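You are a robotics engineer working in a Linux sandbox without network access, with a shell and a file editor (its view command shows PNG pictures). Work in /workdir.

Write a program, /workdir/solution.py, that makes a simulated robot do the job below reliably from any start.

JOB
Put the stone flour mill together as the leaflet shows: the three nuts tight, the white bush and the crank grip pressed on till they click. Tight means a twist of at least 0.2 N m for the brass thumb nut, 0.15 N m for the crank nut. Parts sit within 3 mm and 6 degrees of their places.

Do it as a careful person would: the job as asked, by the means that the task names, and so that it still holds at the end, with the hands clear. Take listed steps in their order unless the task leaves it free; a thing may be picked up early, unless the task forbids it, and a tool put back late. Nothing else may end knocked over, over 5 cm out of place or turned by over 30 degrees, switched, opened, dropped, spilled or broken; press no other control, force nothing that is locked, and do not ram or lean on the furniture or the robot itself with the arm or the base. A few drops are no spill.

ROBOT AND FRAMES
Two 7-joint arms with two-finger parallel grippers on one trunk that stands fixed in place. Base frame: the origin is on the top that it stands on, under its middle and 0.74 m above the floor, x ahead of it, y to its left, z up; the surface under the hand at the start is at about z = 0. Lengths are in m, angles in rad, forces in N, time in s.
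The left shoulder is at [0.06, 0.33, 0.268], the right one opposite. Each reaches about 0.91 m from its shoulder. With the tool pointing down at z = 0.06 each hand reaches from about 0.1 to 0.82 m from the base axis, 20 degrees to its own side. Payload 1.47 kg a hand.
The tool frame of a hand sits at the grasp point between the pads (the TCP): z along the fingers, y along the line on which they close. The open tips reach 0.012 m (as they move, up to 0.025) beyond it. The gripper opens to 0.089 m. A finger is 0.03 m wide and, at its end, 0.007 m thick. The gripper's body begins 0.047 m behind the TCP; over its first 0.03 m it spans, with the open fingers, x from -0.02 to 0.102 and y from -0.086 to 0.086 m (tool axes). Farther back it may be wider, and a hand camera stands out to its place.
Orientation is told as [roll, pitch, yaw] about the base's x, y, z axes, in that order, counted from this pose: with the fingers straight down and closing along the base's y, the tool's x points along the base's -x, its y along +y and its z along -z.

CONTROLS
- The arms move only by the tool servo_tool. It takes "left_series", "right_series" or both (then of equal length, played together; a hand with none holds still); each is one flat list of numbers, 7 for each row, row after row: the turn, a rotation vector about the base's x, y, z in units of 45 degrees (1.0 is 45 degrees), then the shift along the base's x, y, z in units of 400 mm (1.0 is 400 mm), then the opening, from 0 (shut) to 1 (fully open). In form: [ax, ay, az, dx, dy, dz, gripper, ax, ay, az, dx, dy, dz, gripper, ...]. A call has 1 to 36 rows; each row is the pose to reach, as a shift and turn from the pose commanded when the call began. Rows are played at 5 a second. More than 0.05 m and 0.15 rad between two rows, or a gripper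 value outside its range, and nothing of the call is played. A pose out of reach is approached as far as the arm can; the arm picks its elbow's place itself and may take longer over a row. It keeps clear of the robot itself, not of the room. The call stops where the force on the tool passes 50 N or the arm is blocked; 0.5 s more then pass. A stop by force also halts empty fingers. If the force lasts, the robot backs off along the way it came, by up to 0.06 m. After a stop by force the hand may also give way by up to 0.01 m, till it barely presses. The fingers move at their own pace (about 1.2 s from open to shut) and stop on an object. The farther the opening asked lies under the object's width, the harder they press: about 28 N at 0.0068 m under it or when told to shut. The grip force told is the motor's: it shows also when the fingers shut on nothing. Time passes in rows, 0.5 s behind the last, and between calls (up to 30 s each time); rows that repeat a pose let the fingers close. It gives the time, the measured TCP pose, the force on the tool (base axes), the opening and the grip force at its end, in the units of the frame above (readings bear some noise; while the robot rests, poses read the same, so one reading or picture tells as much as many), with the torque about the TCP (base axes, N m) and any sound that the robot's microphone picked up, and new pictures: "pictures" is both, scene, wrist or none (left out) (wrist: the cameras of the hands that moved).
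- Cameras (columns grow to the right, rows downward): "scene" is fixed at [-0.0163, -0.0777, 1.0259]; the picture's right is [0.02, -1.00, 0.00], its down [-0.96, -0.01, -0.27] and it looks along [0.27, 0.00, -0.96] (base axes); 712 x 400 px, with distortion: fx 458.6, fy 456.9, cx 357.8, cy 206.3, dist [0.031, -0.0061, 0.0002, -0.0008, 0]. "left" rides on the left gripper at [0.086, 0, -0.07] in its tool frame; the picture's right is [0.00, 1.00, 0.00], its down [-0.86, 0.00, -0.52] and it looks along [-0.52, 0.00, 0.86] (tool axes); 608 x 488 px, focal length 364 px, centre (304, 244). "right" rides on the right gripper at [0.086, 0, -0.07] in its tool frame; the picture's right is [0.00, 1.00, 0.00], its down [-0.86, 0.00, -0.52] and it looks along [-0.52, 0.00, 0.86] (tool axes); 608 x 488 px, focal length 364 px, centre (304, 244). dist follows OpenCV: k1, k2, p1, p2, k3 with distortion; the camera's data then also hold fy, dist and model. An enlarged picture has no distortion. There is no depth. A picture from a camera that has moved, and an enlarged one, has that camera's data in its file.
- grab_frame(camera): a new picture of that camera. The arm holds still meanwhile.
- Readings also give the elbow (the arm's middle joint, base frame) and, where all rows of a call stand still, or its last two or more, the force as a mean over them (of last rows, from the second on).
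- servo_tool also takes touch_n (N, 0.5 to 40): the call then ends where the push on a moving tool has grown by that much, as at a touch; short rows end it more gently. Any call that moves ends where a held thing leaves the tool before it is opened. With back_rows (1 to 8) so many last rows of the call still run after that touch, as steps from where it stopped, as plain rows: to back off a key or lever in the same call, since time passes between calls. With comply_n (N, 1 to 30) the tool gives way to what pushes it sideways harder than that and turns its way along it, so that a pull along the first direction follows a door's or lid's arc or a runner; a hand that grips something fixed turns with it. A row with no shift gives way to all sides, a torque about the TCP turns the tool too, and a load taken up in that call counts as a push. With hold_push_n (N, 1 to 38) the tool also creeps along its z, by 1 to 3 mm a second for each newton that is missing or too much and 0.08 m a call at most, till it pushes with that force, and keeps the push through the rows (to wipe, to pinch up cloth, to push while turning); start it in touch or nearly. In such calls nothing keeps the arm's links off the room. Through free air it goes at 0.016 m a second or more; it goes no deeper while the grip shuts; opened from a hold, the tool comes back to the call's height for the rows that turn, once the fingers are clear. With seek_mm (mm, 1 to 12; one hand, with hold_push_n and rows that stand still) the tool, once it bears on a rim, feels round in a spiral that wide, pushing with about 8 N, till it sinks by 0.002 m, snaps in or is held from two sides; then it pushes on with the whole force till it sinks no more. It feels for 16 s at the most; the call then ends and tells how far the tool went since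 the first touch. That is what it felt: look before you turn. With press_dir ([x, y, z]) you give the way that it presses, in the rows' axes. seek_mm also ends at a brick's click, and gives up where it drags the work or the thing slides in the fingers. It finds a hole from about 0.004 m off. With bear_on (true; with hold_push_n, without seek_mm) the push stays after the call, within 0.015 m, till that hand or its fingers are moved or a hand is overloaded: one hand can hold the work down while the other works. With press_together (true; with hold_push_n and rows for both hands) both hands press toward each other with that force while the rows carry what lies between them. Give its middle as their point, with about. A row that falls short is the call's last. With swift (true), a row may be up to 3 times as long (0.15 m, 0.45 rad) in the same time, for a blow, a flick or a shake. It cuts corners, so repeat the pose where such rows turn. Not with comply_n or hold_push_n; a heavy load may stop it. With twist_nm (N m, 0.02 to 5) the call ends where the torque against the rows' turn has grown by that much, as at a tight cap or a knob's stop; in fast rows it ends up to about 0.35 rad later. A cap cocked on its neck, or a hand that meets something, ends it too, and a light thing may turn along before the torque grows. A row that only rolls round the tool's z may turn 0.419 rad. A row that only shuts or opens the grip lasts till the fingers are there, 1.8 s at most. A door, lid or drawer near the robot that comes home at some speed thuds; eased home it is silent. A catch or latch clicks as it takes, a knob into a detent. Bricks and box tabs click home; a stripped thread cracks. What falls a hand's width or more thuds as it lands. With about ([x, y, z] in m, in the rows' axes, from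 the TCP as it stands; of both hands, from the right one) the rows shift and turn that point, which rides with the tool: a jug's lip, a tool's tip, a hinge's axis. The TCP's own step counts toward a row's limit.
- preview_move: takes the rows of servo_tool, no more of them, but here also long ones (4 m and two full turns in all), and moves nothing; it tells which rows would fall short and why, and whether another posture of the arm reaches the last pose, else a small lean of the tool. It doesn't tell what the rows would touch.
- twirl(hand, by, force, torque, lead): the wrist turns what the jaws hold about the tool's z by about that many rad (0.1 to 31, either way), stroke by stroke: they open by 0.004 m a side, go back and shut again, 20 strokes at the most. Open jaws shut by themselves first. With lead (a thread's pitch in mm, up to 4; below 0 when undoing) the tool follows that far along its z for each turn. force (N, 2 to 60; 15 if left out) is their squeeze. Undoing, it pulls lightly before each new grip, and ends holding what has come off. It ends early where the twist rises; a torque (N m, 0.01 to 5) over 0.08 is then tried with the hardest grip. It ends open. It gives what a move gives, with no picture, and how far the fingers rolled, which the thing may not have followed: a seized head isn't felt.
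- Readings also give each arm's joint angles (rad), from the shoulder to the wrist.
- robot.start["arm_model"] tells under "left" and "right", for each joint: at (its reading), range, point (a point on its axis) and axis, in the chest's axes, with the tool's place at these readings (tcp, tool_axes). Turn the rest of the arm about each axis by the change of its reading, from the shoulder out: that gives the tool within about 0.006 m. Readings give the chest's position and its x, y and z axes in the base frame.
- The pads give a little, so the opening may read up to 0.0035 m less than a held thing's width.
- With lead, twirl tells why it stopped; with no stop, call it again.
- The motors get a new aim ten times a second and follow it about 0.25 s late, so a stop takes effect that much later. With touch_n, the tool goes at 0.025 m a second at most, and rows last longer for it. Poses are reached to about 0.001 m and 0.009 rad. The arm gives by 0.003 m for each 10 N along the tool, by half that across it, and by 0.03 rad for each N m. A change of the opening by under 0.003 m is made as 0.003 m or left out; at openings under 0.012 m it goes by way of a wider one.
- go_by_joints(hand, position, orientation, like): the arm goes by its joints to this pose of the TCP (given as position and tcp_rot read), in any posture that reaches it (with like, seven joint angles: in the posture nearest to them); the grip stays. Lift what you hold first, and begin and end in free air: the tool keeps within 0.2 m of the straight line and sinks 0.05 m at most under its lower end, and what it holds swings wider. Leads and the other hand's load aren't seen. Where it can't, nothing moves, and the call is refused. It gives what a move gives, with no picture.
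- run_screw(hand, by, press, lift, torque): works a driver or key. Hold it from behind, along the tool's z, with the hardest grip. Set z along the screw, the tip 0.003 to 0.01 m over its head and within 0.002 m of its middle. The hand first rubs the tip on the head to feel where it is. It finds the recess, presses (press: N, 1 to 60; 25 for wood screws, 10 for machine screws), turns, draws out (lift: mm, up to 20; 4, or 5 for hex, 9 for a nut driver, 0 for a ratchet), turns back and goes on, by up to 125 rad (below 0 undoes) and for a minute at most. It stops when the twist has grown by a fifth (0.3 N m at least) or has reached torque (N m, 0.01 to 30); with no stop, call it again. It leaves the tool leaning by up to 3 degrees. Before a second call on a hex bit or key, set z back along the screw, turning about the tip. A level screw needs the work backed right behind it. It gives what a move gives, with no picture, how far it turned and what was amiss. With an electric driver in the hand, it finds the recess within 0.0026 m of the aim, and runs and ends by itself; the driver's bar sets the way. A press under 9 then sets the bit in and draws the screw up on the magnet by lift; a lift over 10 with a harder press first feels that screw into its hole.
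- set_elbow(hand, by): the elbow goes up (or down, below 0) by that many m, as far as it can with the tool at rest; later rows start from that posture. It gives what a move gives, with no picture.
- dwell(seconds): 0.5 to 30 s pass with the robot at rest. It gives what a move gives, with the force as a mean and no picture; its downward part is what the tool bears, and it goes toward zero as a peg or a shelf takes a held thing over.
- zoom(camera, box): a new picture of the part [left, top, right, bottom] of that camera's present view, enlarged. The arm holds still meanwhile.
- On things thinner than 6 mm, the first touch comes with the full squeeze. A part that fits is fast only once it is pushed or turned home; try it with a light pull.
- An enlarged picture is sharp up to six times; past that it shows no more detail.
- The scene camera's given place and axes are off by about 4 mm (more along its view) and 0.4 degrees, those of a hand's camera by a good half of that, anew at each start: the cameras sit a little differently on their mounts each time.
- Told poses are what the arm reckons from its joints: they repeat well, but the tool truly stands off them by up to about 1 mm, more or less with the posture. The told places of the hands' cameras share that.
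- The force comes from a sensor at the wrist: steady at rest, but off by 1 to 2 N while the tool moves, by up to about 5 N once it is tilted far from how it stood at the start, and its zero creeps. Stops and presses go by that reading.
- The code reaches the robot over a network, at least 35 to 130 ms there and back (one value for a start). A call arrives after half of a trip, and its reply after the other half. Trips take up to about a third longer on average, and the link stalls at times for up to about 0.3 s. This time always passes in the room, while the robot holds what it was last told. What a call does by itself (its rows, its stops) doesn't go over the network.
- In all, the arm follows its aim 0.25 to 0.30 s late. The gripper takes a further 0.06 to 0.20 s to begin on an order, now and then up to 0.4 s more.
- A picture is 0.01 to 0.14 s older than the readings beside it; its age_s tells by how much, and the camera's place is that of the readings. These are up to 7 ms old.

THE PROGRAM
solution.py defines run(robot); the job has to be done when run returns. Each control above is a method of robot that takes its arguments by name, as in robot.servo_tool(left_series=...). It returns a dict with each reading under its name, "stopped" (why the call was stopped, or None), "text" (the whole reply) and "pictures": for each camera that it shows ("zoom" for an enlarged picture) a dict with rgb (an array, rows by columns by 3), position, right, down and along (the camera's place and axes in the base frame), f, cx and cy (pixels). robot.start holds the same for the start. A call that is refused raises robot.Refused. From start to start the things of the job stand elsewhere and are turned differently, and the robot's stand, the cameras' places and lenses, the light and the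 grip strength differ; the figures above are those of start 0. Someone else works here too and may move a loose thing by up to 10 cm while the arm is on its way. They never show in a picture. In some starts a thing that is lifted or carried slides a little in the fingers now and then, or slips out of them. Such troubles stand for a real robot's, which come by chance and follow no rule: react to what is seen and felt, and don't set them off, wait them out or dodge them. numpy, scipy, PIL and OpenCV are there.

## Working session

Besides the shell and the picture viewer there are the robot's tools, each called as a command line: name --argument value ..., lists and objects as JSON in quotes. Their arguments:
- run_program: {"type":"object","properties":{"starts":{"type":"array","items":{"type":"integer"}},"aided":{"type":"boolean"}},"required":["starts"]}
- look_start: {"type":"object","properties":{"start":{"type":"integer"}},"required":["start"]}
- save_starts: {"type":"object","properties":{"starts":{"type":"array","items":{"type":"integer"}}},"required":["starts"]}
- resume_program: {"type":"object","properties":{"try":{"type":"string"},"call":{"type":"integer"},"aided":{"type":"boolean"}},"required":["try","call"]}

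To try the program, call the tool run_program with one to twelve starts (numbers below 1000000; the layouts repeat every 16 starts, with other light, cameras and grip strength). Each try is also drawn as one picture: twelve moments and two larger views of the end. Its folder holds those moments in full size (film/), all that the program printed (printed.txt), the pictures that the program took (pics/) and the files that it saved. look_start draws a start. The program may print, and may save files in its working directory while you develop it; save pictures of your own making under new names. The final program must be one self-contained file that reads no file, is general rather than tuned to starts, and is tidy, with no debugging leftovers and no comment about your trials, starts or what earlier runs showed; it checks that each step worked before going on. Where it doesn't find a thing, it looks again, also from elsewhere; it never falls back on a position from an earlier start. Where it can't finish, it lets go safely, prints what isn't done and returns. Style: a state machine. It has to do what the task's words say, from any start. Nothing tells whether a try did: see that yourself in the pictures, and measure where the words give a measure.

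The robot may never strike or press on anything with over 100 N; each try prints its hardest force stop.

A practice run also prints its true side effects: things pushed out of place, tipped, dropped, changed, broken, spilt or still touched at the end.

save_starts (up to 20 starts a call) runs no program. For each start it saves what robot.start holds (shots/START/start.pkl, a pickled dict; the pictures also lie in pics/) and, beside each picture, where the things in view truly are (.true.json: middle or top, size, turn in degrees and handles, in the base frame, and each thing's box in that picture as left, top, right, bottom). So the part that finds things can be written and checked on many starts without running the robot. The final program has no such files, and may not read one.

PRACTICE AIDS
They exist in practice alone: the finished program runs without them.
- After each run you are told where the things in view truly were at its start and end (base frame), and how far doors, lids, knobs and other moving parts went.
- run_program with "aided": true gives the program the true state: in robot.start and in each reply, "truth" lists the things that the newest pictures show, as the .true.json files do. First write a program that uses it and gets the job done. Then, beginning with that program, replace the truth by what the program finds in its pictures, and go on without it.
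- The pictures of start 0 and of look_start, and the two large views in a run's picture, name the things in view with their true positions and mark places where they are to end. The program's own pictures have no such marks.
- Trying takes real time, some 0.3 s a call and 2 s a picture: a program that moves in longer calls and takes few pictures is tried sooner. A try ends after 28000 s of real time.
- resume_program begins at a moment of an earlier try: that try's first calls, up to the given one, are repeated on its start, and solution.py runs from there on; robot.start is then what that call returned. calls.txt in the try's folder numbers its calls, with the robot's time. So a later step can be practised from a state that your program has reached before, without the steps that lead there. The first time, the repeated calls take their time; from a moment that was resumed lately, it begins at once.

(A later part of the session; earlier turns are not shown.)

View /workdir/work/scenes0.png

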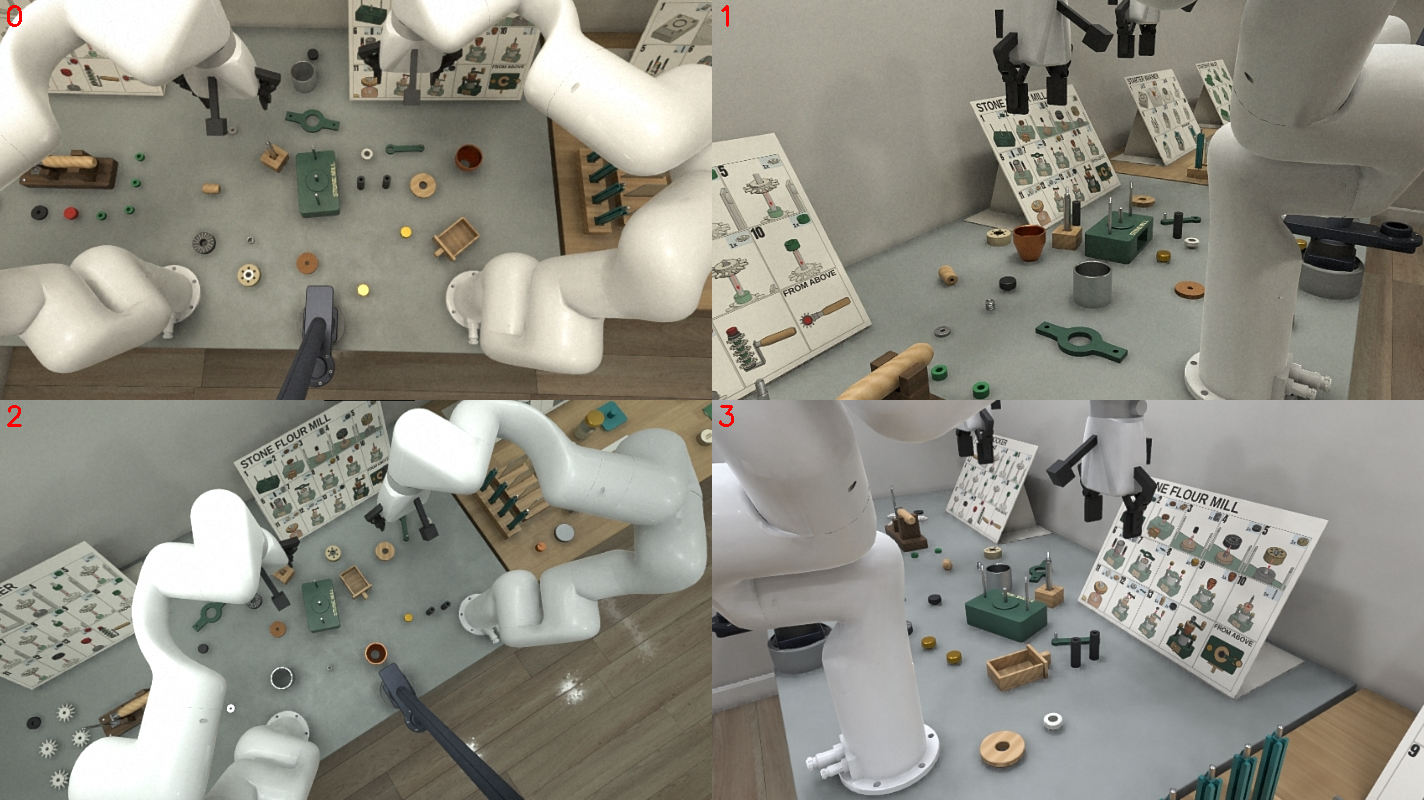

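View /workdir/work/scenes1.png

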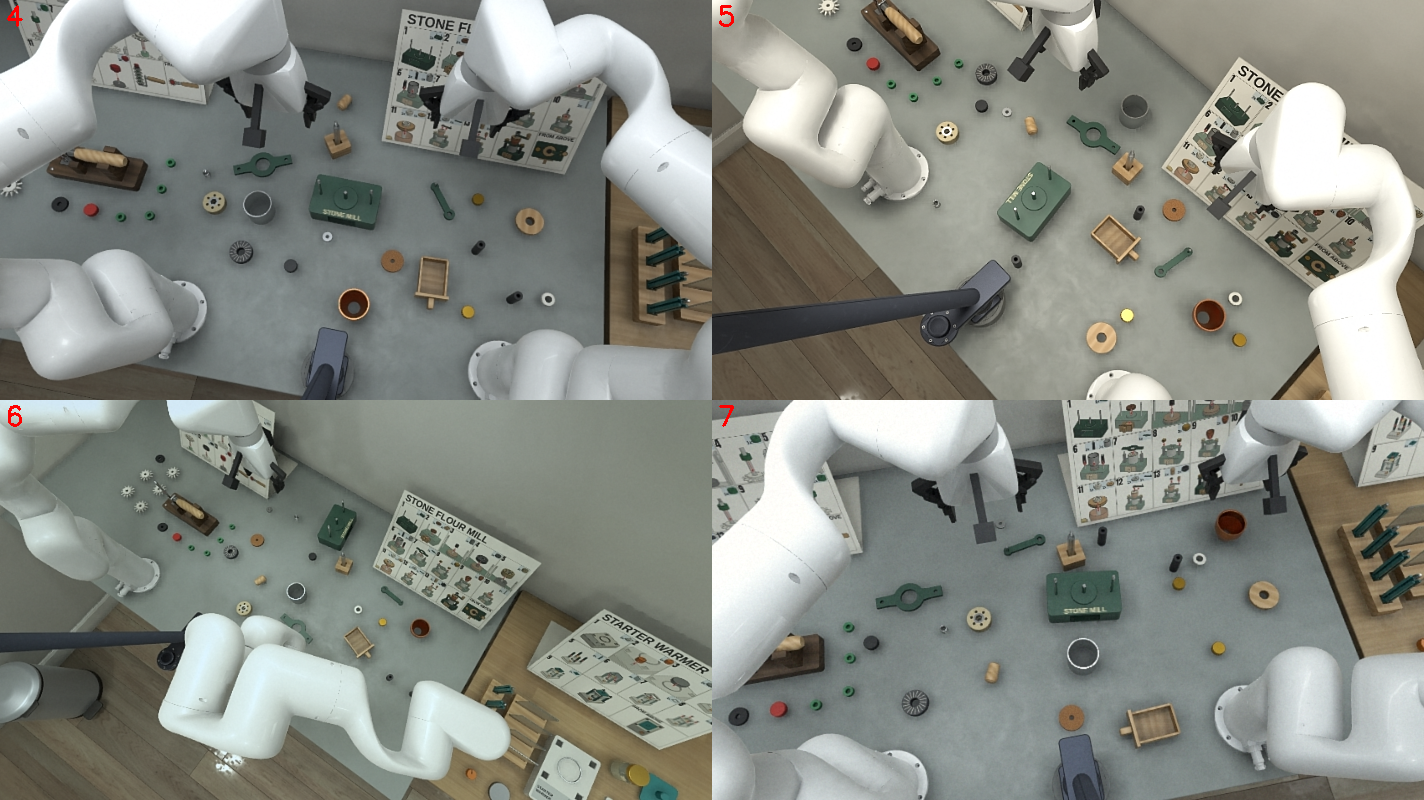

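View /workdir/work/scenes2.png

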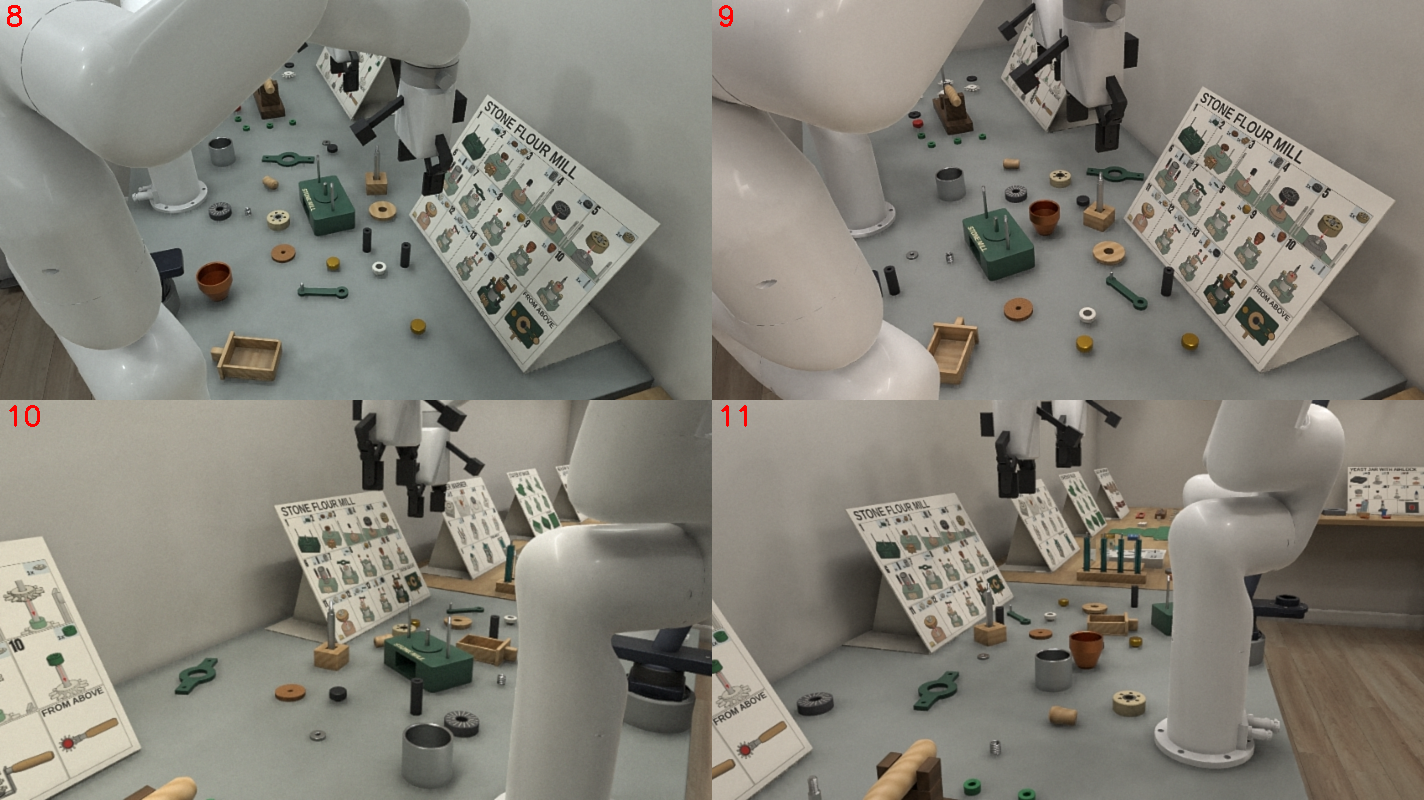

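View /workdir/work/scenes3.png

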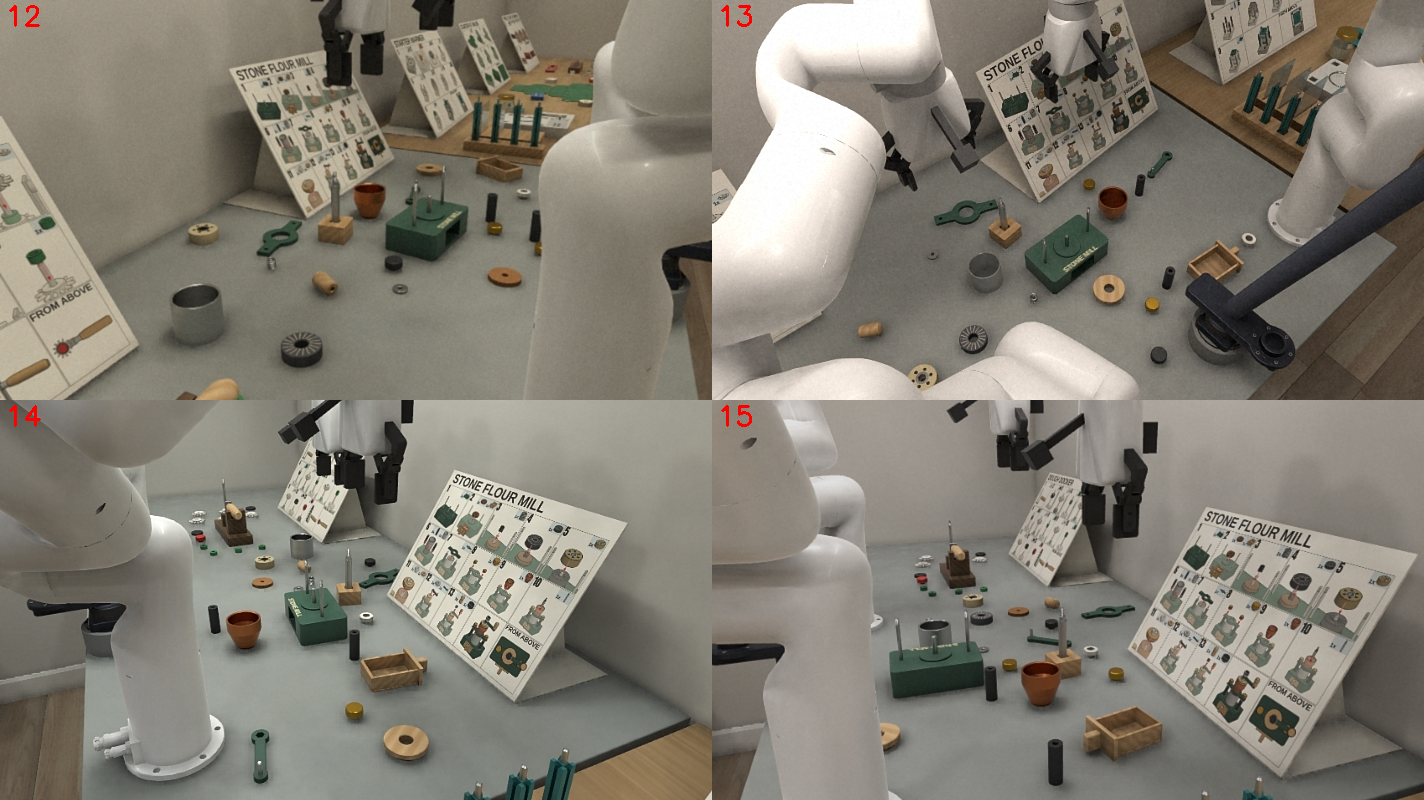

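```bash
cd /workdir; python3 -c "
import pickle, json, numpy as np
np.set_printoptions(precision=3,suppress=True,linewidth=200)
for s in range(16):
    d=pickle.load(open(f'shots/{s}/start.pkl','rb'))
    am=d['arm_model']
    print(s,'chest',d['chest position'],'L0',am['left']['point'][0],'R0',am['right']['point'][0],'L',d['left_position'],d['left_tcp_rot'],'R',d['right_position'],d['right_tcp_rot'],'cam',d['pictures']['scene']['position'],d['pictures']['scene']['f'],d['pictures']['left']['f'],d['pictures']['right']['f'],d['pictures']['scene']['rgb'].shape,d['pictures']['left']['rgb'].shape)
names=set()
for s in range(16):
    T={}
    for c in ['scene','left','right']:
        d=json.load(open(f'shots/{s}/pics/000_{c}.true.json'))
        for t in d['things']:
            T[(t['name'],tuple(t['centre']))]=t
            names.add((t['name'],tuple(t['size']),t['tilt']))
    b=[t for t in T.values() if t['name']=='mill base'][0]
    print(s,b['centre'],b['yaw'],len(T))
for n in sorted(names): print(n)
"
```

```text
0 chest [-0.0002, -0.0, 0.268] L0 [0.06, 0.33, 0.0] R0 [0.06, -0.33, 0.0] L [0.3669, 0.1377, 0.3198] [0.0, 0.0, 0.0] R [0.4362, -0.1546, 0.2922] [0.0, 0.0, 0.0] cam [-0.016 -0.078  1.026] 458.6 363.5 363.5 (400, 712, 3) (488, 608, 3)
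1 chest [-0.0, -0.0001, 0.268] L0 [0.06, 0.33, 0.0] R0 [0.06, -0.33, 0.0] L [0.3753, 0.27, 0.3094] [0.0, -0.002, 0.0] R [0.3832, -0.081, 0.3633] [-0.002, 0.004, -0.002] cam [-0.03   0.878  0.399] 518.2 363.5 363.5 (400, 712, 3) (488, 608, 3)
2 chest [-0.0, -0.0002, 0.268] L0 [0.06, 0.33, 0.0] R0 [0.06, -0.33, 0.0] L [0.37, 0.1274, 0.3655] [-0.001, 0.0, 0.0] R [0.3476, -0.1805, 0.3432] [0.0, 0.0, 0.0] cam [0.091 0.088 1.099] 368.9 363.5 363.5 (400, 712, 3) (488, 608, 3)
3 chest [0.0, 0.0001, 0.2679] L0 [0.06, 0.33, 0.0] R0 [0.06, -0.33, 0.0] L [0.3841, 0.0764, 0.3105] [0.0, -0.002, 0.0] R [0.4404, -0.3025, 0.2575] [0.0, 0.0, 0.0] cam [-0.002 -0.861  0.47 ] 474.6 363.5 363.5 (400, 712, 3) (488, 608, 3)
4 chest [-0.0001, 0.0001, 0.2682] L0 [0.06, 0.33, 0.0] R0 [0.06, -0.33, 0.0] L [0.3667, 0.1371, 0.3429] [0.0, 0.0, 0.0] R [0.4335, -0.1621, 0.2893] [0.0, 0.0, -0.002] cam [-0.014 -0.058  1.021] 489.1 363.5 363.5 (400, 712, 3) (488, 608, 3)
5 chest [0.0001, -0.0002, 0.2679] L0 [0.06, 0.33, 0.0] R0 [0.06, -0.33, 0.0] L [0.3685, 0.133, 0.3331] [0.0, 0.002, 0.003] R [0.444, -0.2081, 0.269] [0.0, 0.0, 0.0] cam [ 0.026 -0.224  1.13 ] 547.5 363.5 363.5 (400, 712, 3) (488, 608, 3)
6 chest [0.0, -0.0001, 0.2681] L0 [0.06, 0.33, 0.0] R0 [0.06, -0.33, 0.0] L [0.4623, 0.0004, 0.3247] [0.0, -0.002, -0.002] R [0.19, -0.7089, 0.2719] [0.0, 0.0, 0.0] cam [ 0.117 -0.526  1.07 ] 326.2 363.5 363.5 (400, 712, 3) (488, 608, 3)
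7 chest [-0.0001, -0.0, 0.268] L0 [0.06, 0.33, 0.0] R0 [0.06, -0.33, 0.0] L [0.3841, 0.0722, 0.3575] [-0.004, 0.002, 0.0] R [0.4088, -0.3442, 0.2581] [-0.001, 0.002, 0.0] cam [-0.05   0.031  1.045] 547.5 363.5 363.5 (400, 712, 3) (488, 608, 3)
8 chest [-0.0, -0.0001, 0.268] L0 [0.06, 0.33, 0.0] R0 [0.06, -0.33, 0.0] L [0.4458, 0.2943, 0.2588] [0.002, 0.0, 0.0] R [0.4548, -0.0905, 0.2654] [0.002, 0.0, -0.002] cam [ 0.169 -0.677  0.695] 500.0 363.5 363.5 (400, 712, 3) (488, 608, 3)
9 chest [-0.0001, 0.0002, 0.268] L0 [0.06, 0.33, 0.0] R0 [0.06, -0.33, 0.0] L [0.4853, 0.3466, 0.2611] [0.0, 0.001, 0.002] R [0.3875, -0.0572, 0.3234] [0.0, 0.0, -0.002] cam [ 0.105 -0.68   0.657] 547.5 363.5 363.5 (400, 712, 3) (488, 608, 3)
10 chest [0.0001, -0.0001, 0.2679] L0 [0.06, 0.33, 0.0] R0 [0.06, -0.33, 0.0] L [0.3722, 0.121, 0.3312] [0.0, 0.0, 0.0] R [0.4386, -0.1477, 0.2583] [0.0, -0.002, 0.0] cam [-0.013  0.817  0.388] 530.1 363.5 363.5 (400, 712, 3) (488, 608, 3)
11 chest [-0.0, -0.0001, 0.268] L0 [0.06, 0.33, 0.0] R0 [0.06, -0.33, 0.0] L [0.3762, 0.1086, 0.308] [0.002, -0.002, -0.002] R [0.3523, -0.1707, 0.3462] [0.0, 0.002, 0.002] cam [0.09  0.994 0.368] 547.5 363.5 363.5 (400, 712, 3) (488, 608, 3)
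12 chest [0.0, 0.0001, 0.268] L0 [0.06, 0.33, 0.0] R0 [0.06, -0.33, 0.0] L [0.3788, 0.0969, 0.3016] [0.002, 0.0, -0.003] R [0.3844, -0.258, 0.3422] [-0.002, 0.002, 0.0] cam [0.077 0.753 0.402] 547.5 363.5 363.5 (400, 712, 3) (488, 608, 3)
13 chest [0.0001, 0.0001, 0.268] L0 [0.06, 0.33, 0.0] R0 [0.06, -0.33, 0.0] L [0.3793, 0.2662, 0.3223] [0.002, -0.002, 0.0] R [0.4597, -0.0528, 0.2598] [0.0, 0.0, 0.0] cam [-0.154  0.469  0.881] 529.7 363.5 363.5 (400, 712, 3) (488, 608, 3)
14 chest [-0.0, -0.0002, 0.2678] L0 [0.06, 0.33, 0.0] R0 [0.06, -0.33, 0.0] L [0.4571, 0.0693, 0.2573] [0.0, 0.0, 0.0] R [0.3663, -0.2829, 0.3115] [0.0, 0.0, 0.0] cam [ 0.056 -0.898  0.469] 499.6 363.5 363.5 (400, 712, 3) (488, 608, 3)
15 chest [0.0, 0.0001, 0.268] L0 [0.06, 0.33, 0.0] R0 [0.06, -0.33, 0.0] L [0.3713, 0.124, 0.3458] [0.002, 0.0, 0.0] R [0.4021, -0.2291, 0.2924] [0.0, 0.0, 0.002] cam [ 0.123 -0.848  0.406] 540.8 363.5 363.5 (400, 712, 3) (488, 608, 3)
0 [0.313, 0.021, 0.06] 7.0 16
1 [0.359, 0.025, 0.06] -86.0 16
2 [0.324, 0.064, 0.06] -20.0 16
3 [0.353, -0.084, 0.06] 114.0 16
4 [0.351, 0.034, 0.06] -91.0 16
5 [0.221, 0.074, 0.06] -171.0 16
6 [0.58, -0.131, 0.06] 9.0 16
7 [0.351, -0.073, 0.06] -97.0 16
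8 [0.366, 0.172, 0.06] -89.0 16
9 [0.284, 0.123, 0.06] -85.0 16
10 [0.339, 0.039, 0.06] 153.0 16
11 [0.084, -0.158, 0.06] -153.0 16
12 [0.324, -0.069, 0.06] -97.0 16
13 [0.297, 0.095, 0.06] -88.0 16
14 [0.35, -0.088, 0.06] -96.0 16
15 [0.197, -0.001, 0.06] 178.0 16
('bed stone', (0.047, 0.047, 0.016), 0)
('brass thumb nut', (0.025, 0.025, 0.017), 0)
('cork pad', (0.047, 0.047, 0.008), 0)
('crank nut', (0.027, 0.027, 0.017), 0)
('crank washer', (0.021, 0.021, 0.005), 0)
('drive shaft', (0.014, 0.014, 0.114), 0)
('flour drawer', (0.068, 0.106, 0.033), 0)
('grain hopper', (0.059, 0.059, 0.056), 0)
('hopper lid', (0.059, 0.059, 0.014), 0)
('mill base', (0.144, 0.09, 0.119), 0)
('mill bridge', (0.13, 0.059, 0.008), 0)
('mill crank', (0.092, 0.025, 0.026), 0)
('mill pillar', (0.017, 0.017, 0.053), 0)
('runner stone', (0.047, 0.047, 0.02), 0)
('shaft bush', (0.026, 0.026, 0.016), 0)
('stone casing', (0.059, 0.059, 0.053), 0)
('stone spring', (0.013, 0.013, 0.016), 0)
```

look_start --start 15

```text
t: 0.0
left_position: [0.3713, 0.124, 0.3458]
left_tcp_rot: [0.002, 0.0, 0.0]
left_wrist_force: [0.0, 0.0, 0.0]
left_moment: [0.0, 0.0, 0.0]
left_gripper_width: 0.0888
left_gripper_force: 0.0
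left_joint angles: [0.82, -0.36, -0.19, 2.054, -0.068, 1.442, -2.491]
left_elbow: [0.0301, 0.3769, 0.5601]
right_position: [0.4021, -0.2291, 0.2924]
right_tcp_rot: [0.0, 0.0, 0.002]
right_wrist_force: [0.0, 0.0, 0.0]
right_moment: [0.0, 0.0, 0.0]
right_gripper_width: 0.0888
right_gripper_force: 0.0
right_joint angles: [1.306, -0.644, -0.784, 2.238, -0.443, 1.41, -2.433]
right_elbow: [0.058, -0.481, 0.525]
chest position: [0.0, 0.0001, 0.268]
chest axes: [[1.0, 0.0004, 0.0], [-0.0004, 1.0, 0.0], [0.0, 0.0, 1.0]]
pictures: runs/002_start15/pics/000_scene.png, runs/002_start15/pics/000_right.png, runs/002_start15/pics/000_left.png
```

View /workdir/runs/002_start15/pics/000_right.png

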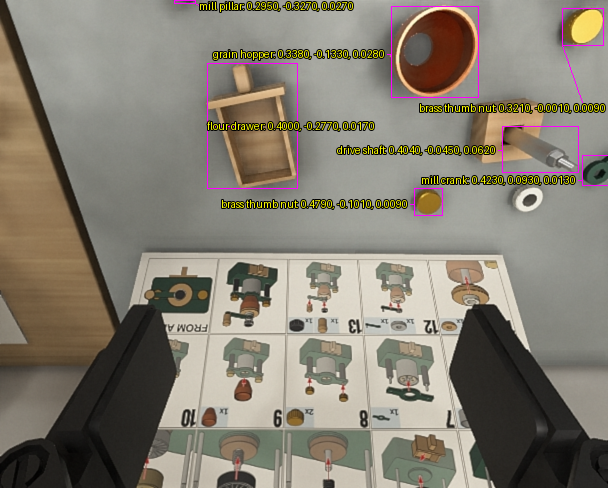

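```bash
cd /workdir; cat > solution.py <<'EOF'
import numpy as np, cv2
def run(robot):
    # leaflet corners in the scene picture of start 15: TL(493,107) TR(704,152) BR(574,377) BL(416,252)
    src=np.float32([[0,0],[5,0],[5,3],[0,3]])
    dst=np.float32([[490,122],[694,176],[574,374],[418,250]])
    H=cv2.getPerspectiveTransform(src,dst)
    for r in range(3):
        for c in range(5):
            q=cv2.perspectiveTransform(np.float32([[[c,r],[c+1,r],[c+1,r+1],[c,r+1]]]),H)[0]
            m=q.mean(0)
            box=[int(m[0]-50),int(m[1]-45),int(m[0]+50),int(m[1]+45)]
            box[2]=min(box[2],711); box[3]=min(box[3],399)
            z=robot.zoom(camera='scene',box=box)
            p=z['pictures']['zoom']
            print(r,c,box,p['rgb'].shape,p['f'],p['cx'],p['cy'],z['t'])
    print(z['text'])
    print([k for k in z])
    print([m for m in dir(robot) if not m.startswith('_')])
EOF
```

```text
(no output)
```

run_program --starts '[15]'

```text
start 15: the program crashed; ended at 0 s after 1 calls; force stops 0; side effects: none; picture: runs/003_start15/film.png
truly, at the start (base frame, m): mill base middle [0.197, -0.001, 0.06], turned 178.0 degrees; flour drawer middle [0.4, -0.277, 0.017], turned -79.0 degrees; cork pad middle [0.415, 0.288, 0.004], turned 142.0 degrees; bed stone middle [0.325, 0.262, 0.008], turned -49.0 degrees; runner stone middle [0.33, 0.389, 0.01], turned -117.0 degrees; stone casing middle [0.212, 0.135, 0.026], turned 19.0 degrees; mill pillar middle [0.268, -0.095, 0.027], turned -137.0 degrees; mill pillar middle [0.295, -0.327, 0.027], turned -63.0 degrees; mill bridge middle [0.607, 0.215, 0.004], turned 8.0 degrees; grain hopper middle [0.338, -0.133, 0.028], turned 119.0 degrees; hopper lid middle [0.098,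 -0.163, 0.007], turned 139.0 degrees; drive shaft middle [0.404, -0.045, 0.062], turned -84.0 degrees; mill crank middle [0.423, 0.093, 0.013], turned 139.0 degrees; crank washer middle [0.294, 0.099, 0.003], turned -86.0 degrees; brass thumb nut middle [0.479, -0.101, 0.009], turned -168.0 degrees; brass thumb nut middle [0.321, -0.001, 0.009], turned -56.0 degrees
truly, at the end (base frame, m): mill base middle [0.197, -0.001, 0.06], turned 178.0 degrees; flour drawer middle [0.4, -0.277, 0.017], turned -79.0 degrees; cork pad middle [0.415, 0.288, 0.004], turned 142.0 degrees; bed stone middle [0.325, 0.262, 0.008], turned -49.0 degrees; runner stone middle [0.33, 0.389, 0.01], turned -117.0 degrees; stone casing middle [0.212, 0.135, 0.026], turned 19.0 degrees; mill pillar middle [0.268, -0.095, 0.027], turned -137.0 degrees; mill pillar middle [0.295, -0.327, 0.027], turned -63.0 degrees; mill bridge middle [0.607, 0.215, 0.004], turned 8.0 degrees; grain hopper middle [0.338, -0.133, 0.028], turned 119.0 degrees; hopper lid middle [0.098, -0.163, 0.007], turned 139.0 degrees; drive shaft middle [0.404, -0.045, 0.062], turned -84.0 degrees; mill crank middle [0.423, 0.093, 0.013], turned 139.0 degrees; crank washer middle [0.294, 0.099, 0.003], turned -86.0 degrees; brass thumb nut middle [0.479, -0.101, 0.009], turned -168.0 degrees; brass thumb nut middle [0.321, -0.001, 0.009], turned -56.0 degrees
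Traceback (most recent call last):
  File "solution.py", line 15, in run
    print(r,c,box,p['rgb'].shape,p['f'],p['cx'],p['cy'],z['t'])
                                                        ~^^^^^
KeyError: 't'
```

```bash
cd /workdir; sed -i "s/,z\['t'\])/)/" solution.py; ls runs/003_start15 runs/003_start15/pics
```

```text
runs/003_start15:
calls.txt
film
film.png
pics
printed.txt
solution.py

runs/003_start15/pics:
000_left.json
000_left.png
000_right.json
000_right.png
000_scene.json
000_scene.png
001_zoom.json
001_zoom.png
```

run_program --starts '[15]'

```text
start 15: the program ran to its end; ended at 1 s after 15 calls; force stops 0; side effects: none; picture: runs/004_start15/film.png
truly, at the start (base frame, m): mill base middle [0.197, -0.001, 0.06], turned 178.0 degrees; flour drawer middle [0.4, -0.277, 0.017], turned -79.0 degrees; cork pad middle [0.415, 0.288, 0.004], turned 142.0 degrees; bed stone middle [0.325, 0.262, 0.008], turned -49.0 degrees; runner stone middle [0.33, 0.389, 0.01], turned -117.0 degrees; stone casing middle [0.212, 0.135, 0.026], turned 19.0 degrees; mill pillar middle [0.268, -0.095, 0.027], turned -137.0 degrees; mill pillar middle [0.295, -0.327, 0.027], turned -63.0 degrees; mill bridge middle [0.607, 0.215, 0.004], turned 8.0 degrees; grain hopper middle [0.338, -0.133, 0.028], turned 119.0 degrees; hopper lid middle [0.098, -0.163, 0.007], turned 139.0 degrees; drive shaft middle [0.404, -0.045, 0.062], turned -84.0 degrees; mill crank middle [0.423, 0.093, 0.013], turned 139.0 degrees; crank washer middle [0.294, 0.099, 0.003], turned -86.0 degrees; brass thumb nut middle [0.479, -0.101, 0.009], turned -168.0 degrees; brass thumb nut middle [0.321, -0.001, 0.009], turned -56.0 degrees
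truly, at the end (base frame, m): mill base middle [0.197, -0.001, 0.06], turned 178.0 degrees; flour drawer middle [0.4, -0.277, 0.017], turned -79.0 degrees; cork pad middle [0.415, 0.288, 0.004], turned 142.0 degrees; bed stone middle [0.325, 0.262, 0.008], turned -49.0 degrees; runner stone middle [0.33, 0.389, 0.01], turned -117.0 degrees; stone casing middle [0.212, 0.135, 0.026], turned 19.0 degrees; mill pillar middle [0.268, -0.095, 0.027], turned -137.0 degrees; mill pillar middle [0.295, -0.327, 0.027], turned -63.0 degrees; mill bridge middle [0.607, 0.215, 0.004], turned 8.0 degrees; grain hopper middle [0.338, -0.133, 0.028], turned 119.0 degrees; hopper lid middle [0.098, -0.163, 0.007], turned 139.0 degrees; drive shaft middle [0.404, -0.045, 0.062], turned -84.0 degrees; mill crank middle [0.423, 0.093, 0.013], turned 139.0 degrees; crank washer middle [0.294, 0.099, 0.003], turned -86.0 degrees; brass thumb nut middle [0.479, -0.101, 0.009], turned -168.0 degrees; brass thumb nut middle [0.321, -0.001, 0.009], turned -56.0 degrees
0 0 [441, 103, 541, 193] (398, 712, 3) 2383.3 -229.8 456.1
0 1 [470, 113, 570, 203] (398, 712, 3) 2385.5 -357.5 412.3
0 2 [504, 124, 604, 214] (398, 712, 3) 2387.7 -507.0 363.7
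0 3 [545, 138, 645, 228] (398, 712, 3) 2387.7 -685.6 301.7
0 4 [595, 155, 695, 245] (398, 712, 3) 2394.3 -906.2 226.7
1 0 [415, 147, 515, 237] (398, 712, 3) 2381.1 -115.4 261.8
1 1 [442, 161, 542, 251] (398, 712, 3) 2383.3 -234.4 200.2
1 2 [474, 177, 574, 267] (398, 712, 3) 2383.3 -374.3 129.6
1 3 [511, 195, 611, 285] (398, 712, 3) 2385.5 -536.6 50.0
1 4 [557, 218, 657, 308] (398, 712, 3) 2389.9 -738.6 -51.4
2 0 [391, 191, 491, 281] (398, 712, 3) 2383.3 -10.3 67.7
2 1 [415, 208, 515, 298] (398, 712, 3) 2383.3 -115.8 -7.5
2 2 [444, 228, 544, 318] (398, 712, 3) 2385.5 -243.4 -95.9
2 3 [478, 252, 578, 342] (398, 712, 3) 2387.7 -392.8 -201.5
2 4 [520, 280, 620, 370] (398, 712, 3) 2389.9 -576.5 -324.7
4.42 times; it has an f, cx and cy of its own
['stopped', 'text', '4.42 times; it has an f, cx and cy of its own', 'pictures']
['Refused', 'start']
```

```bash
cd /workdir; ls runs/004_start15/pics | tr '\n' ' '; python3 -c "
import cv2, numpy as np,glob
fs=sorted(glob.glob('runs/004_start15/pics/*_zoom.png'))
ims=[cv2.imread(f)[:,130:580] for f in fs]
cv2.imwrite('work/leaf_a.png',np.vstack([np.hstack(ims[0:3]),np.hstack(ims[3:6])]))
cv2.imwrite('work/leaf_b.png',np.vstack([np.hstack(ims[6:9]),np.hstack(ims[9:12])]))
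cv2.imwrite('work/leaf_c.png',np.hstack(ims[12:15]))
"
```

```text
000_left.json 000_left.png 000_right.json 000_right.png 000_scene.json 000_scene.png 001_zoom.json 001_zoom.png 002_zoom.json 002_zoom.png 003_zoom.json 003_zoom.png 004_zoom.json 004_zoom.png 005_zoom.json 005_zoom.png 006_zoom.json 006_zoom.png 007_zoom.json 007_zoom.png 008_zoom.json 008_zoom.png 009_zoom.json 009_zoom.png 010_zoom.json 010_zoom.png 011_zoom.json 011_zoom.png 012_zoom.json 012_zoom.png 013_zoom.json 013_zoom.png 014_zoom.json 014_zoom.png 015_zoom.json 015_zoom.png 
```

View /workdir/work/leaf_a.png

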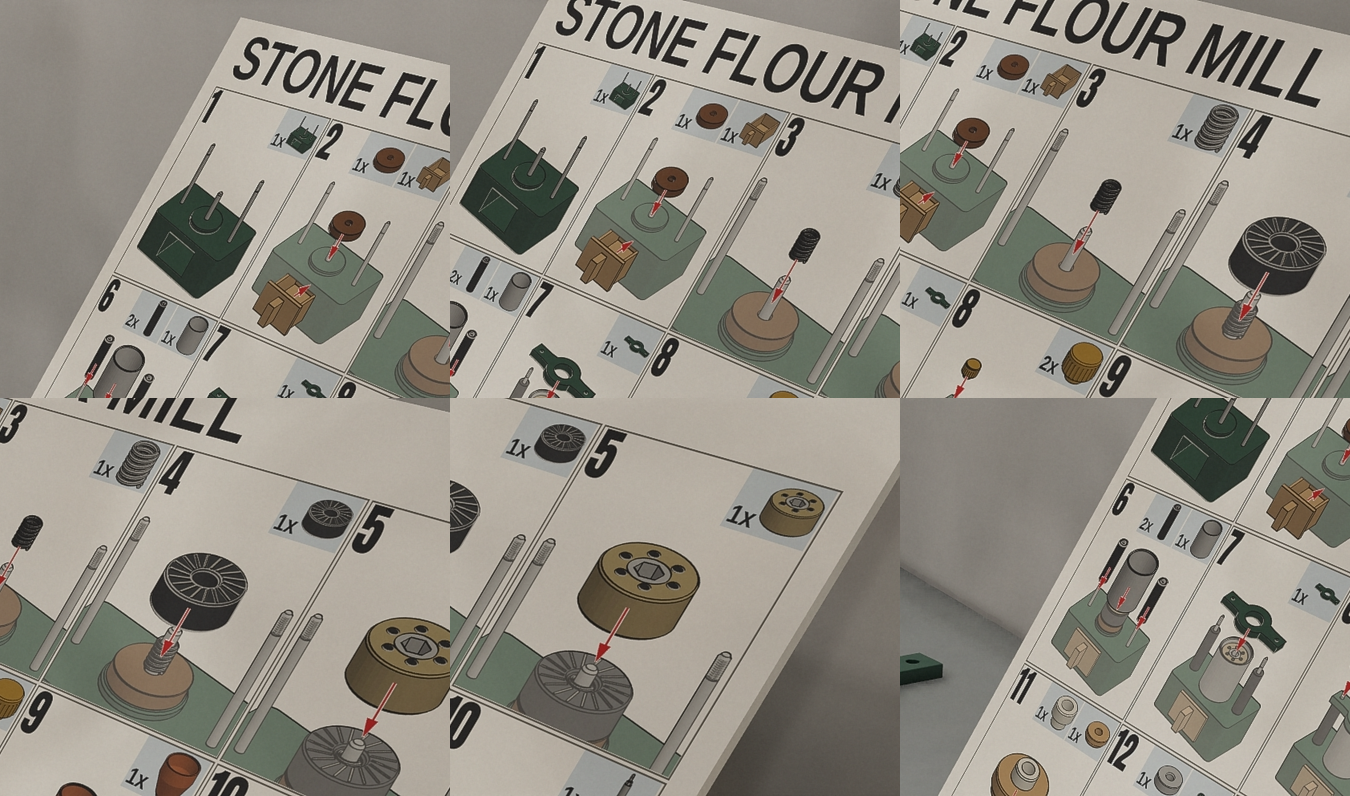

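View /workdir/work/leaf_b.png

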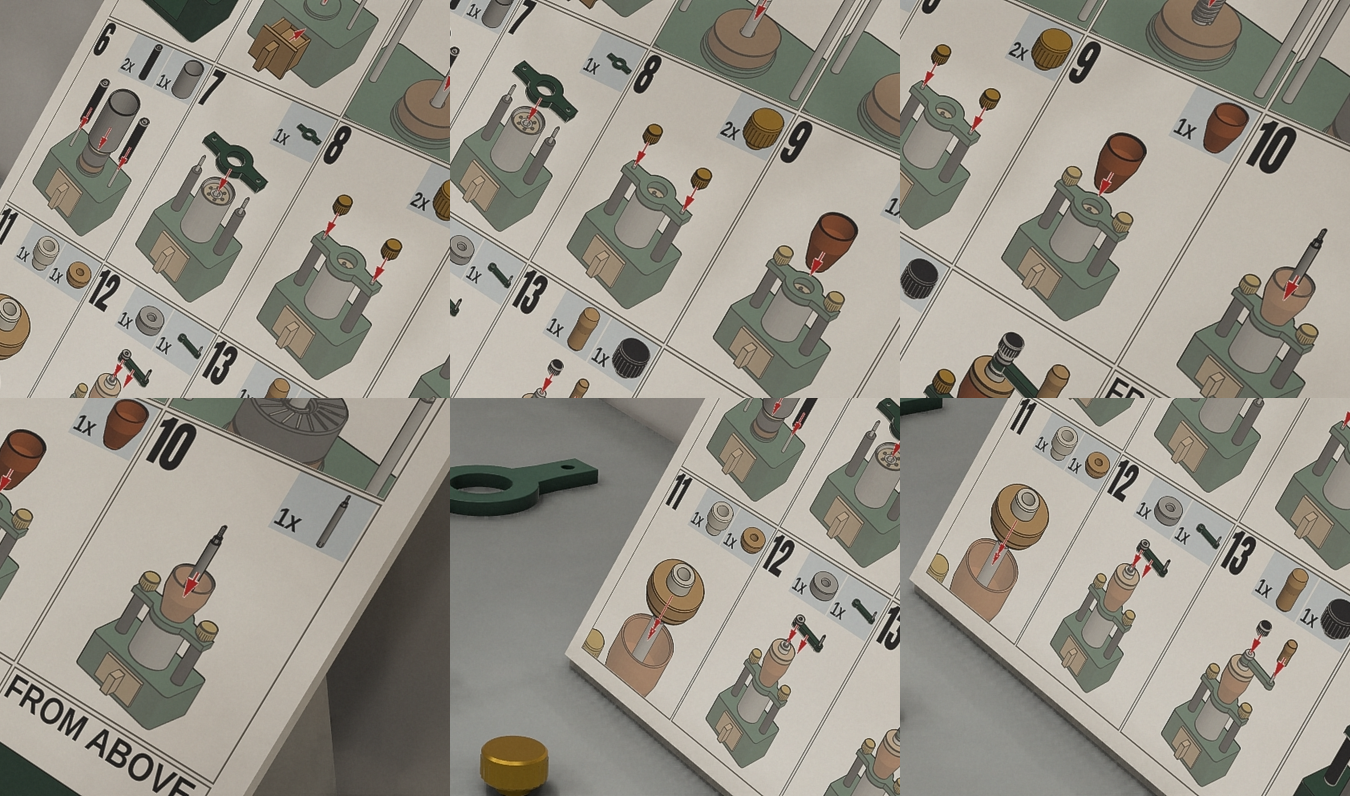

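View /workdir/work/leaf_c.png

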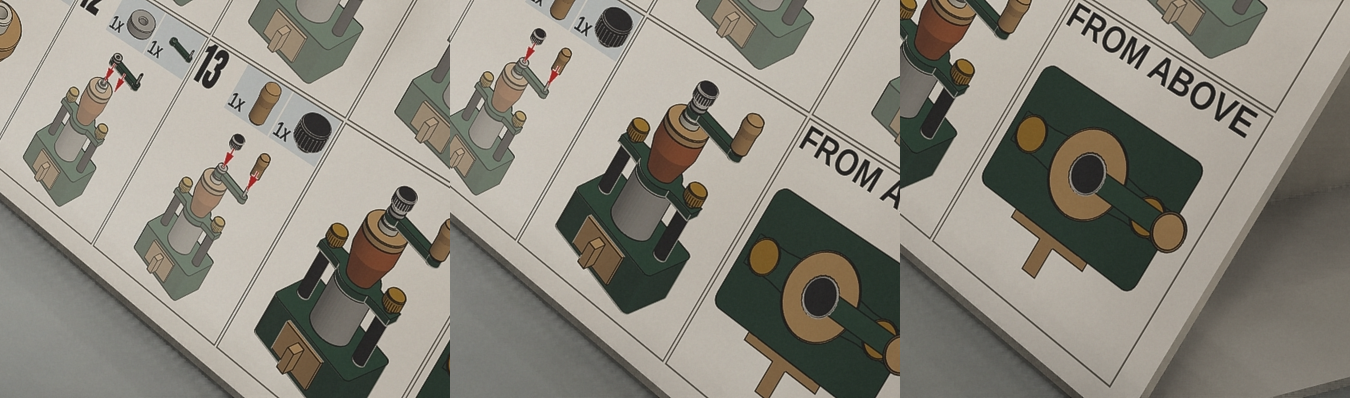

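```bash
cd /workdir; cat > work/explib.py <<'EOF'
import math, pickle, time
import numpy as np, cv2
from scipy.spatial.transform import Rotation as Rot
np.set_printoptions(precision=4, suppress=True, linewidth=160)
R0 = np.diag([-1.0, 1.0, -1.0])
FULL = 0.0888
CAM_P = np.array([0.086, 0, -0.07])
CAM_R = np.array([[0, 1, 0], [-0.856, 0, -0.517], [-0.517, 0, 0.856]]).T
def rpy(r, p, y): return Rot.from_euler('xyz', [r, p, y]).as_matrix() @ R0
def down(y): return rpy(0, 0, y)
def tip_len(w): return 0.012 + math.sqrt(0.055**2 - (0.035465 - (FULL - w) / 2)**2) - 0.042
class Arm:
    def __init__(s, robot, side):
        s.robot, s.side = robot, side
        s.grip = 1.0
        s.read(robot.start)
    def read(s, r):
        k = s.side
        if k + '_position' not in r: return
        s.p = np.array(r[k + '_position'], float); s.e = np.array(r[k + '_tcp_rot']); s.R = rpy(*s.e)
        s.f = np.array(r[k + '_wrist_force']); s.m = np.array(r[k + '_moment']); s.w = r[k + '_gripper_width']; s.gf = r[k + '_gripper_force']
        s.q = np.array(r[k + '_joint angles']); s.t = r.get('t'); s.last = r
    def rows(s, poses):
        out = []
        for p, R, g in poses:
            out += list(Rot.from_matrix(R @ s.R.T).as_rotvec() / (math.pi / 4)) + list((np.array(p) - s.p) / 0.4) + [g]
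        return [float(v) for v in out]
    def play(s, poses, **kw):
        kw.setdefault('pictures', 'none')
        r = s.robot.servo_tool(**{s.side + '_series': s.rows(poses)}, **kw)
        s.read(r)
        return r
    def go(s, p=None, R=None, w=None, step=0.04, turn=0.13, hold=0, **kw):
        p = s.p if p is None else np.array(p, float); R = s.R if R is None else R
        if w is not None: s.grip = float(np.clip(w / FULL, 0, 1))
        while True:
            rv = Rot.from_matrix(R @ s.R.T).as_rotvec()
            n = max(1, math.ceil(max(np.linalg.norm(p - s.p) / step, np.linalg.norm(rv) / turn)))
            poses = [(s.p + (p - s.p) * i / n, Rot.from_rotvec(rv * i / n).as_matrix() @ s.R, s.grip) for i in range(1, n + 1)]
            poses += [poses[-1]] * hold
            r = s.play(poses[:24] if len(poses) > 36 or np.linalg.norm(rv) > 3.0 else poses, **kw)
            if len(poses) <= 36 and np.linalg.norm(rv) <= 3.0 or r['stopped']: return r
    def say(s, tag=''):
        r = s.last
        extra = [l for l in r['text'].split('\n') if not l.startswith(('left_', 'right_', 'chest', 't:', 'pictures'))]
        print(tag, 't', s.t, 'p', s.p, 'e', s.e, 'f', s.f, 'm', s.m, 'w', s.w, 'gf', s.gf, r['stopped'] or '', extra or '')
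    def aim(s, target, dist, yaw, pitch):
        R = rpy(0, pitch, yaw)
        cam = np.array(target) - R @ CAM_R[:, 2] * dist
        return cam - R @ CAM_P, R
    def pic(s): 
        p = s.robot.grab_frame(camera=s.side)['pictures'][s.side]
        return p
    def zoom(s, c=(304, 244), z=4):
        b = [c[0] - 304 / z, c[1] - 244 / z, c[0] + 304 / z, c[1] + 244 / z]
        return s.robot.zoom(camera=s.side, box=[int(round(v)) for v in b])['pictures']['zoom']
def project(pic, P):
    d = np.asarray(P, float) - pic['position']
    z = d @ pic['along']
    return np.stack([pic['cx'] + pic['f'] * (d @ pic['right']) / z, pic['cy'] + pic.get('fy', pic['f']) * (d @ pic['down']) / z], -1)
def on_plane(pic, uv, z):
    uv = np.asarray(uv, float)
    d = pic['along'] + ((uv[..., 0:1] - pic['cx']) / pic['f']) * pic['right'] + ((uv[..., 1:2] - pic['cy']) / pic.get('fy', pic['f'])) * pic['down']
    return pic['position'] + d * ((z - pic['position'][2]) / d[..., 2:3])
EOF
cat > work/exp1.py <<'EOF'
def run(robot):
    L, R = Arm(robot, 'left'), Arm(robot, 'right')
    sc = robot.start['pictures']['scene']
    ex = {n: on_plane(sc, uv, 0.012) for n, uv in dict(nut2=(406, 232), bush=(366, 154), cnut=(313, 54), grip=(211, 188)).items()}
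    print(ex)
    left = dict(grip=(ex['grip'], 6), bed=((0.173, 0.271, 0.008), 5), spring=((0.182, 0.167, 0.008), 6), runner=((0.103, 0.164, 0.01), 5), cork=((0.133, 0.039, 0.004), 5),
                washer=((0.453, 0.235, 0.003), 6), bridge=((0.481, 0.043, 0.004), 2.5), base=((0.313, 0.021, 0.05), 2), shaft=((0.377, 0.125, 0.07), 3))
    right = dict(crank=((0.413, -0.182, 0.01), 3.5), bush=(ex['bush'], 6), pillar=((0.32, -0.136, 0.027), 5), hopper=((0.375, -0.322, 0.028), 4), lid=((0.319, -0.222, 0.007), 5),
                 drawer=((0.187, -0.286, 0.017), 2.5), nut=(ex['nut2'], 6))
    left['casing'] = ((0.588, 0.067, 0.026), 4); left['cnut'] = (ex['cnut'], 6)
    out = {}
    R.go((0.3, -0.35, 0.35))
    for A, things in ((L, left), (R, right)):
        for n, (p, z) in things.items():
            for pitch in (0.543, 0.0):
                q, Rm = A.aim(p, 0.27, 0.0, pitch)
                r = A.go(q, Rm, hold=1)
                print(n, pitch, np.round(A.p - q, 4), Rot.from_matrix(Rm @ A.R.T).as_rotvec(), A.q, r['stopped'])
                out[n, pitch] = A.zoom(z=z)
        A.go((0.3, 0.35 if A is L else -0.35, 0.35), down(0))
    print(r['text'])
    pickle.dump(out, open('closeups.pkl', 'wb'))
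EOF
cat work/explib.py work/exp1.py > solution.py
```

```text
(no output)
```

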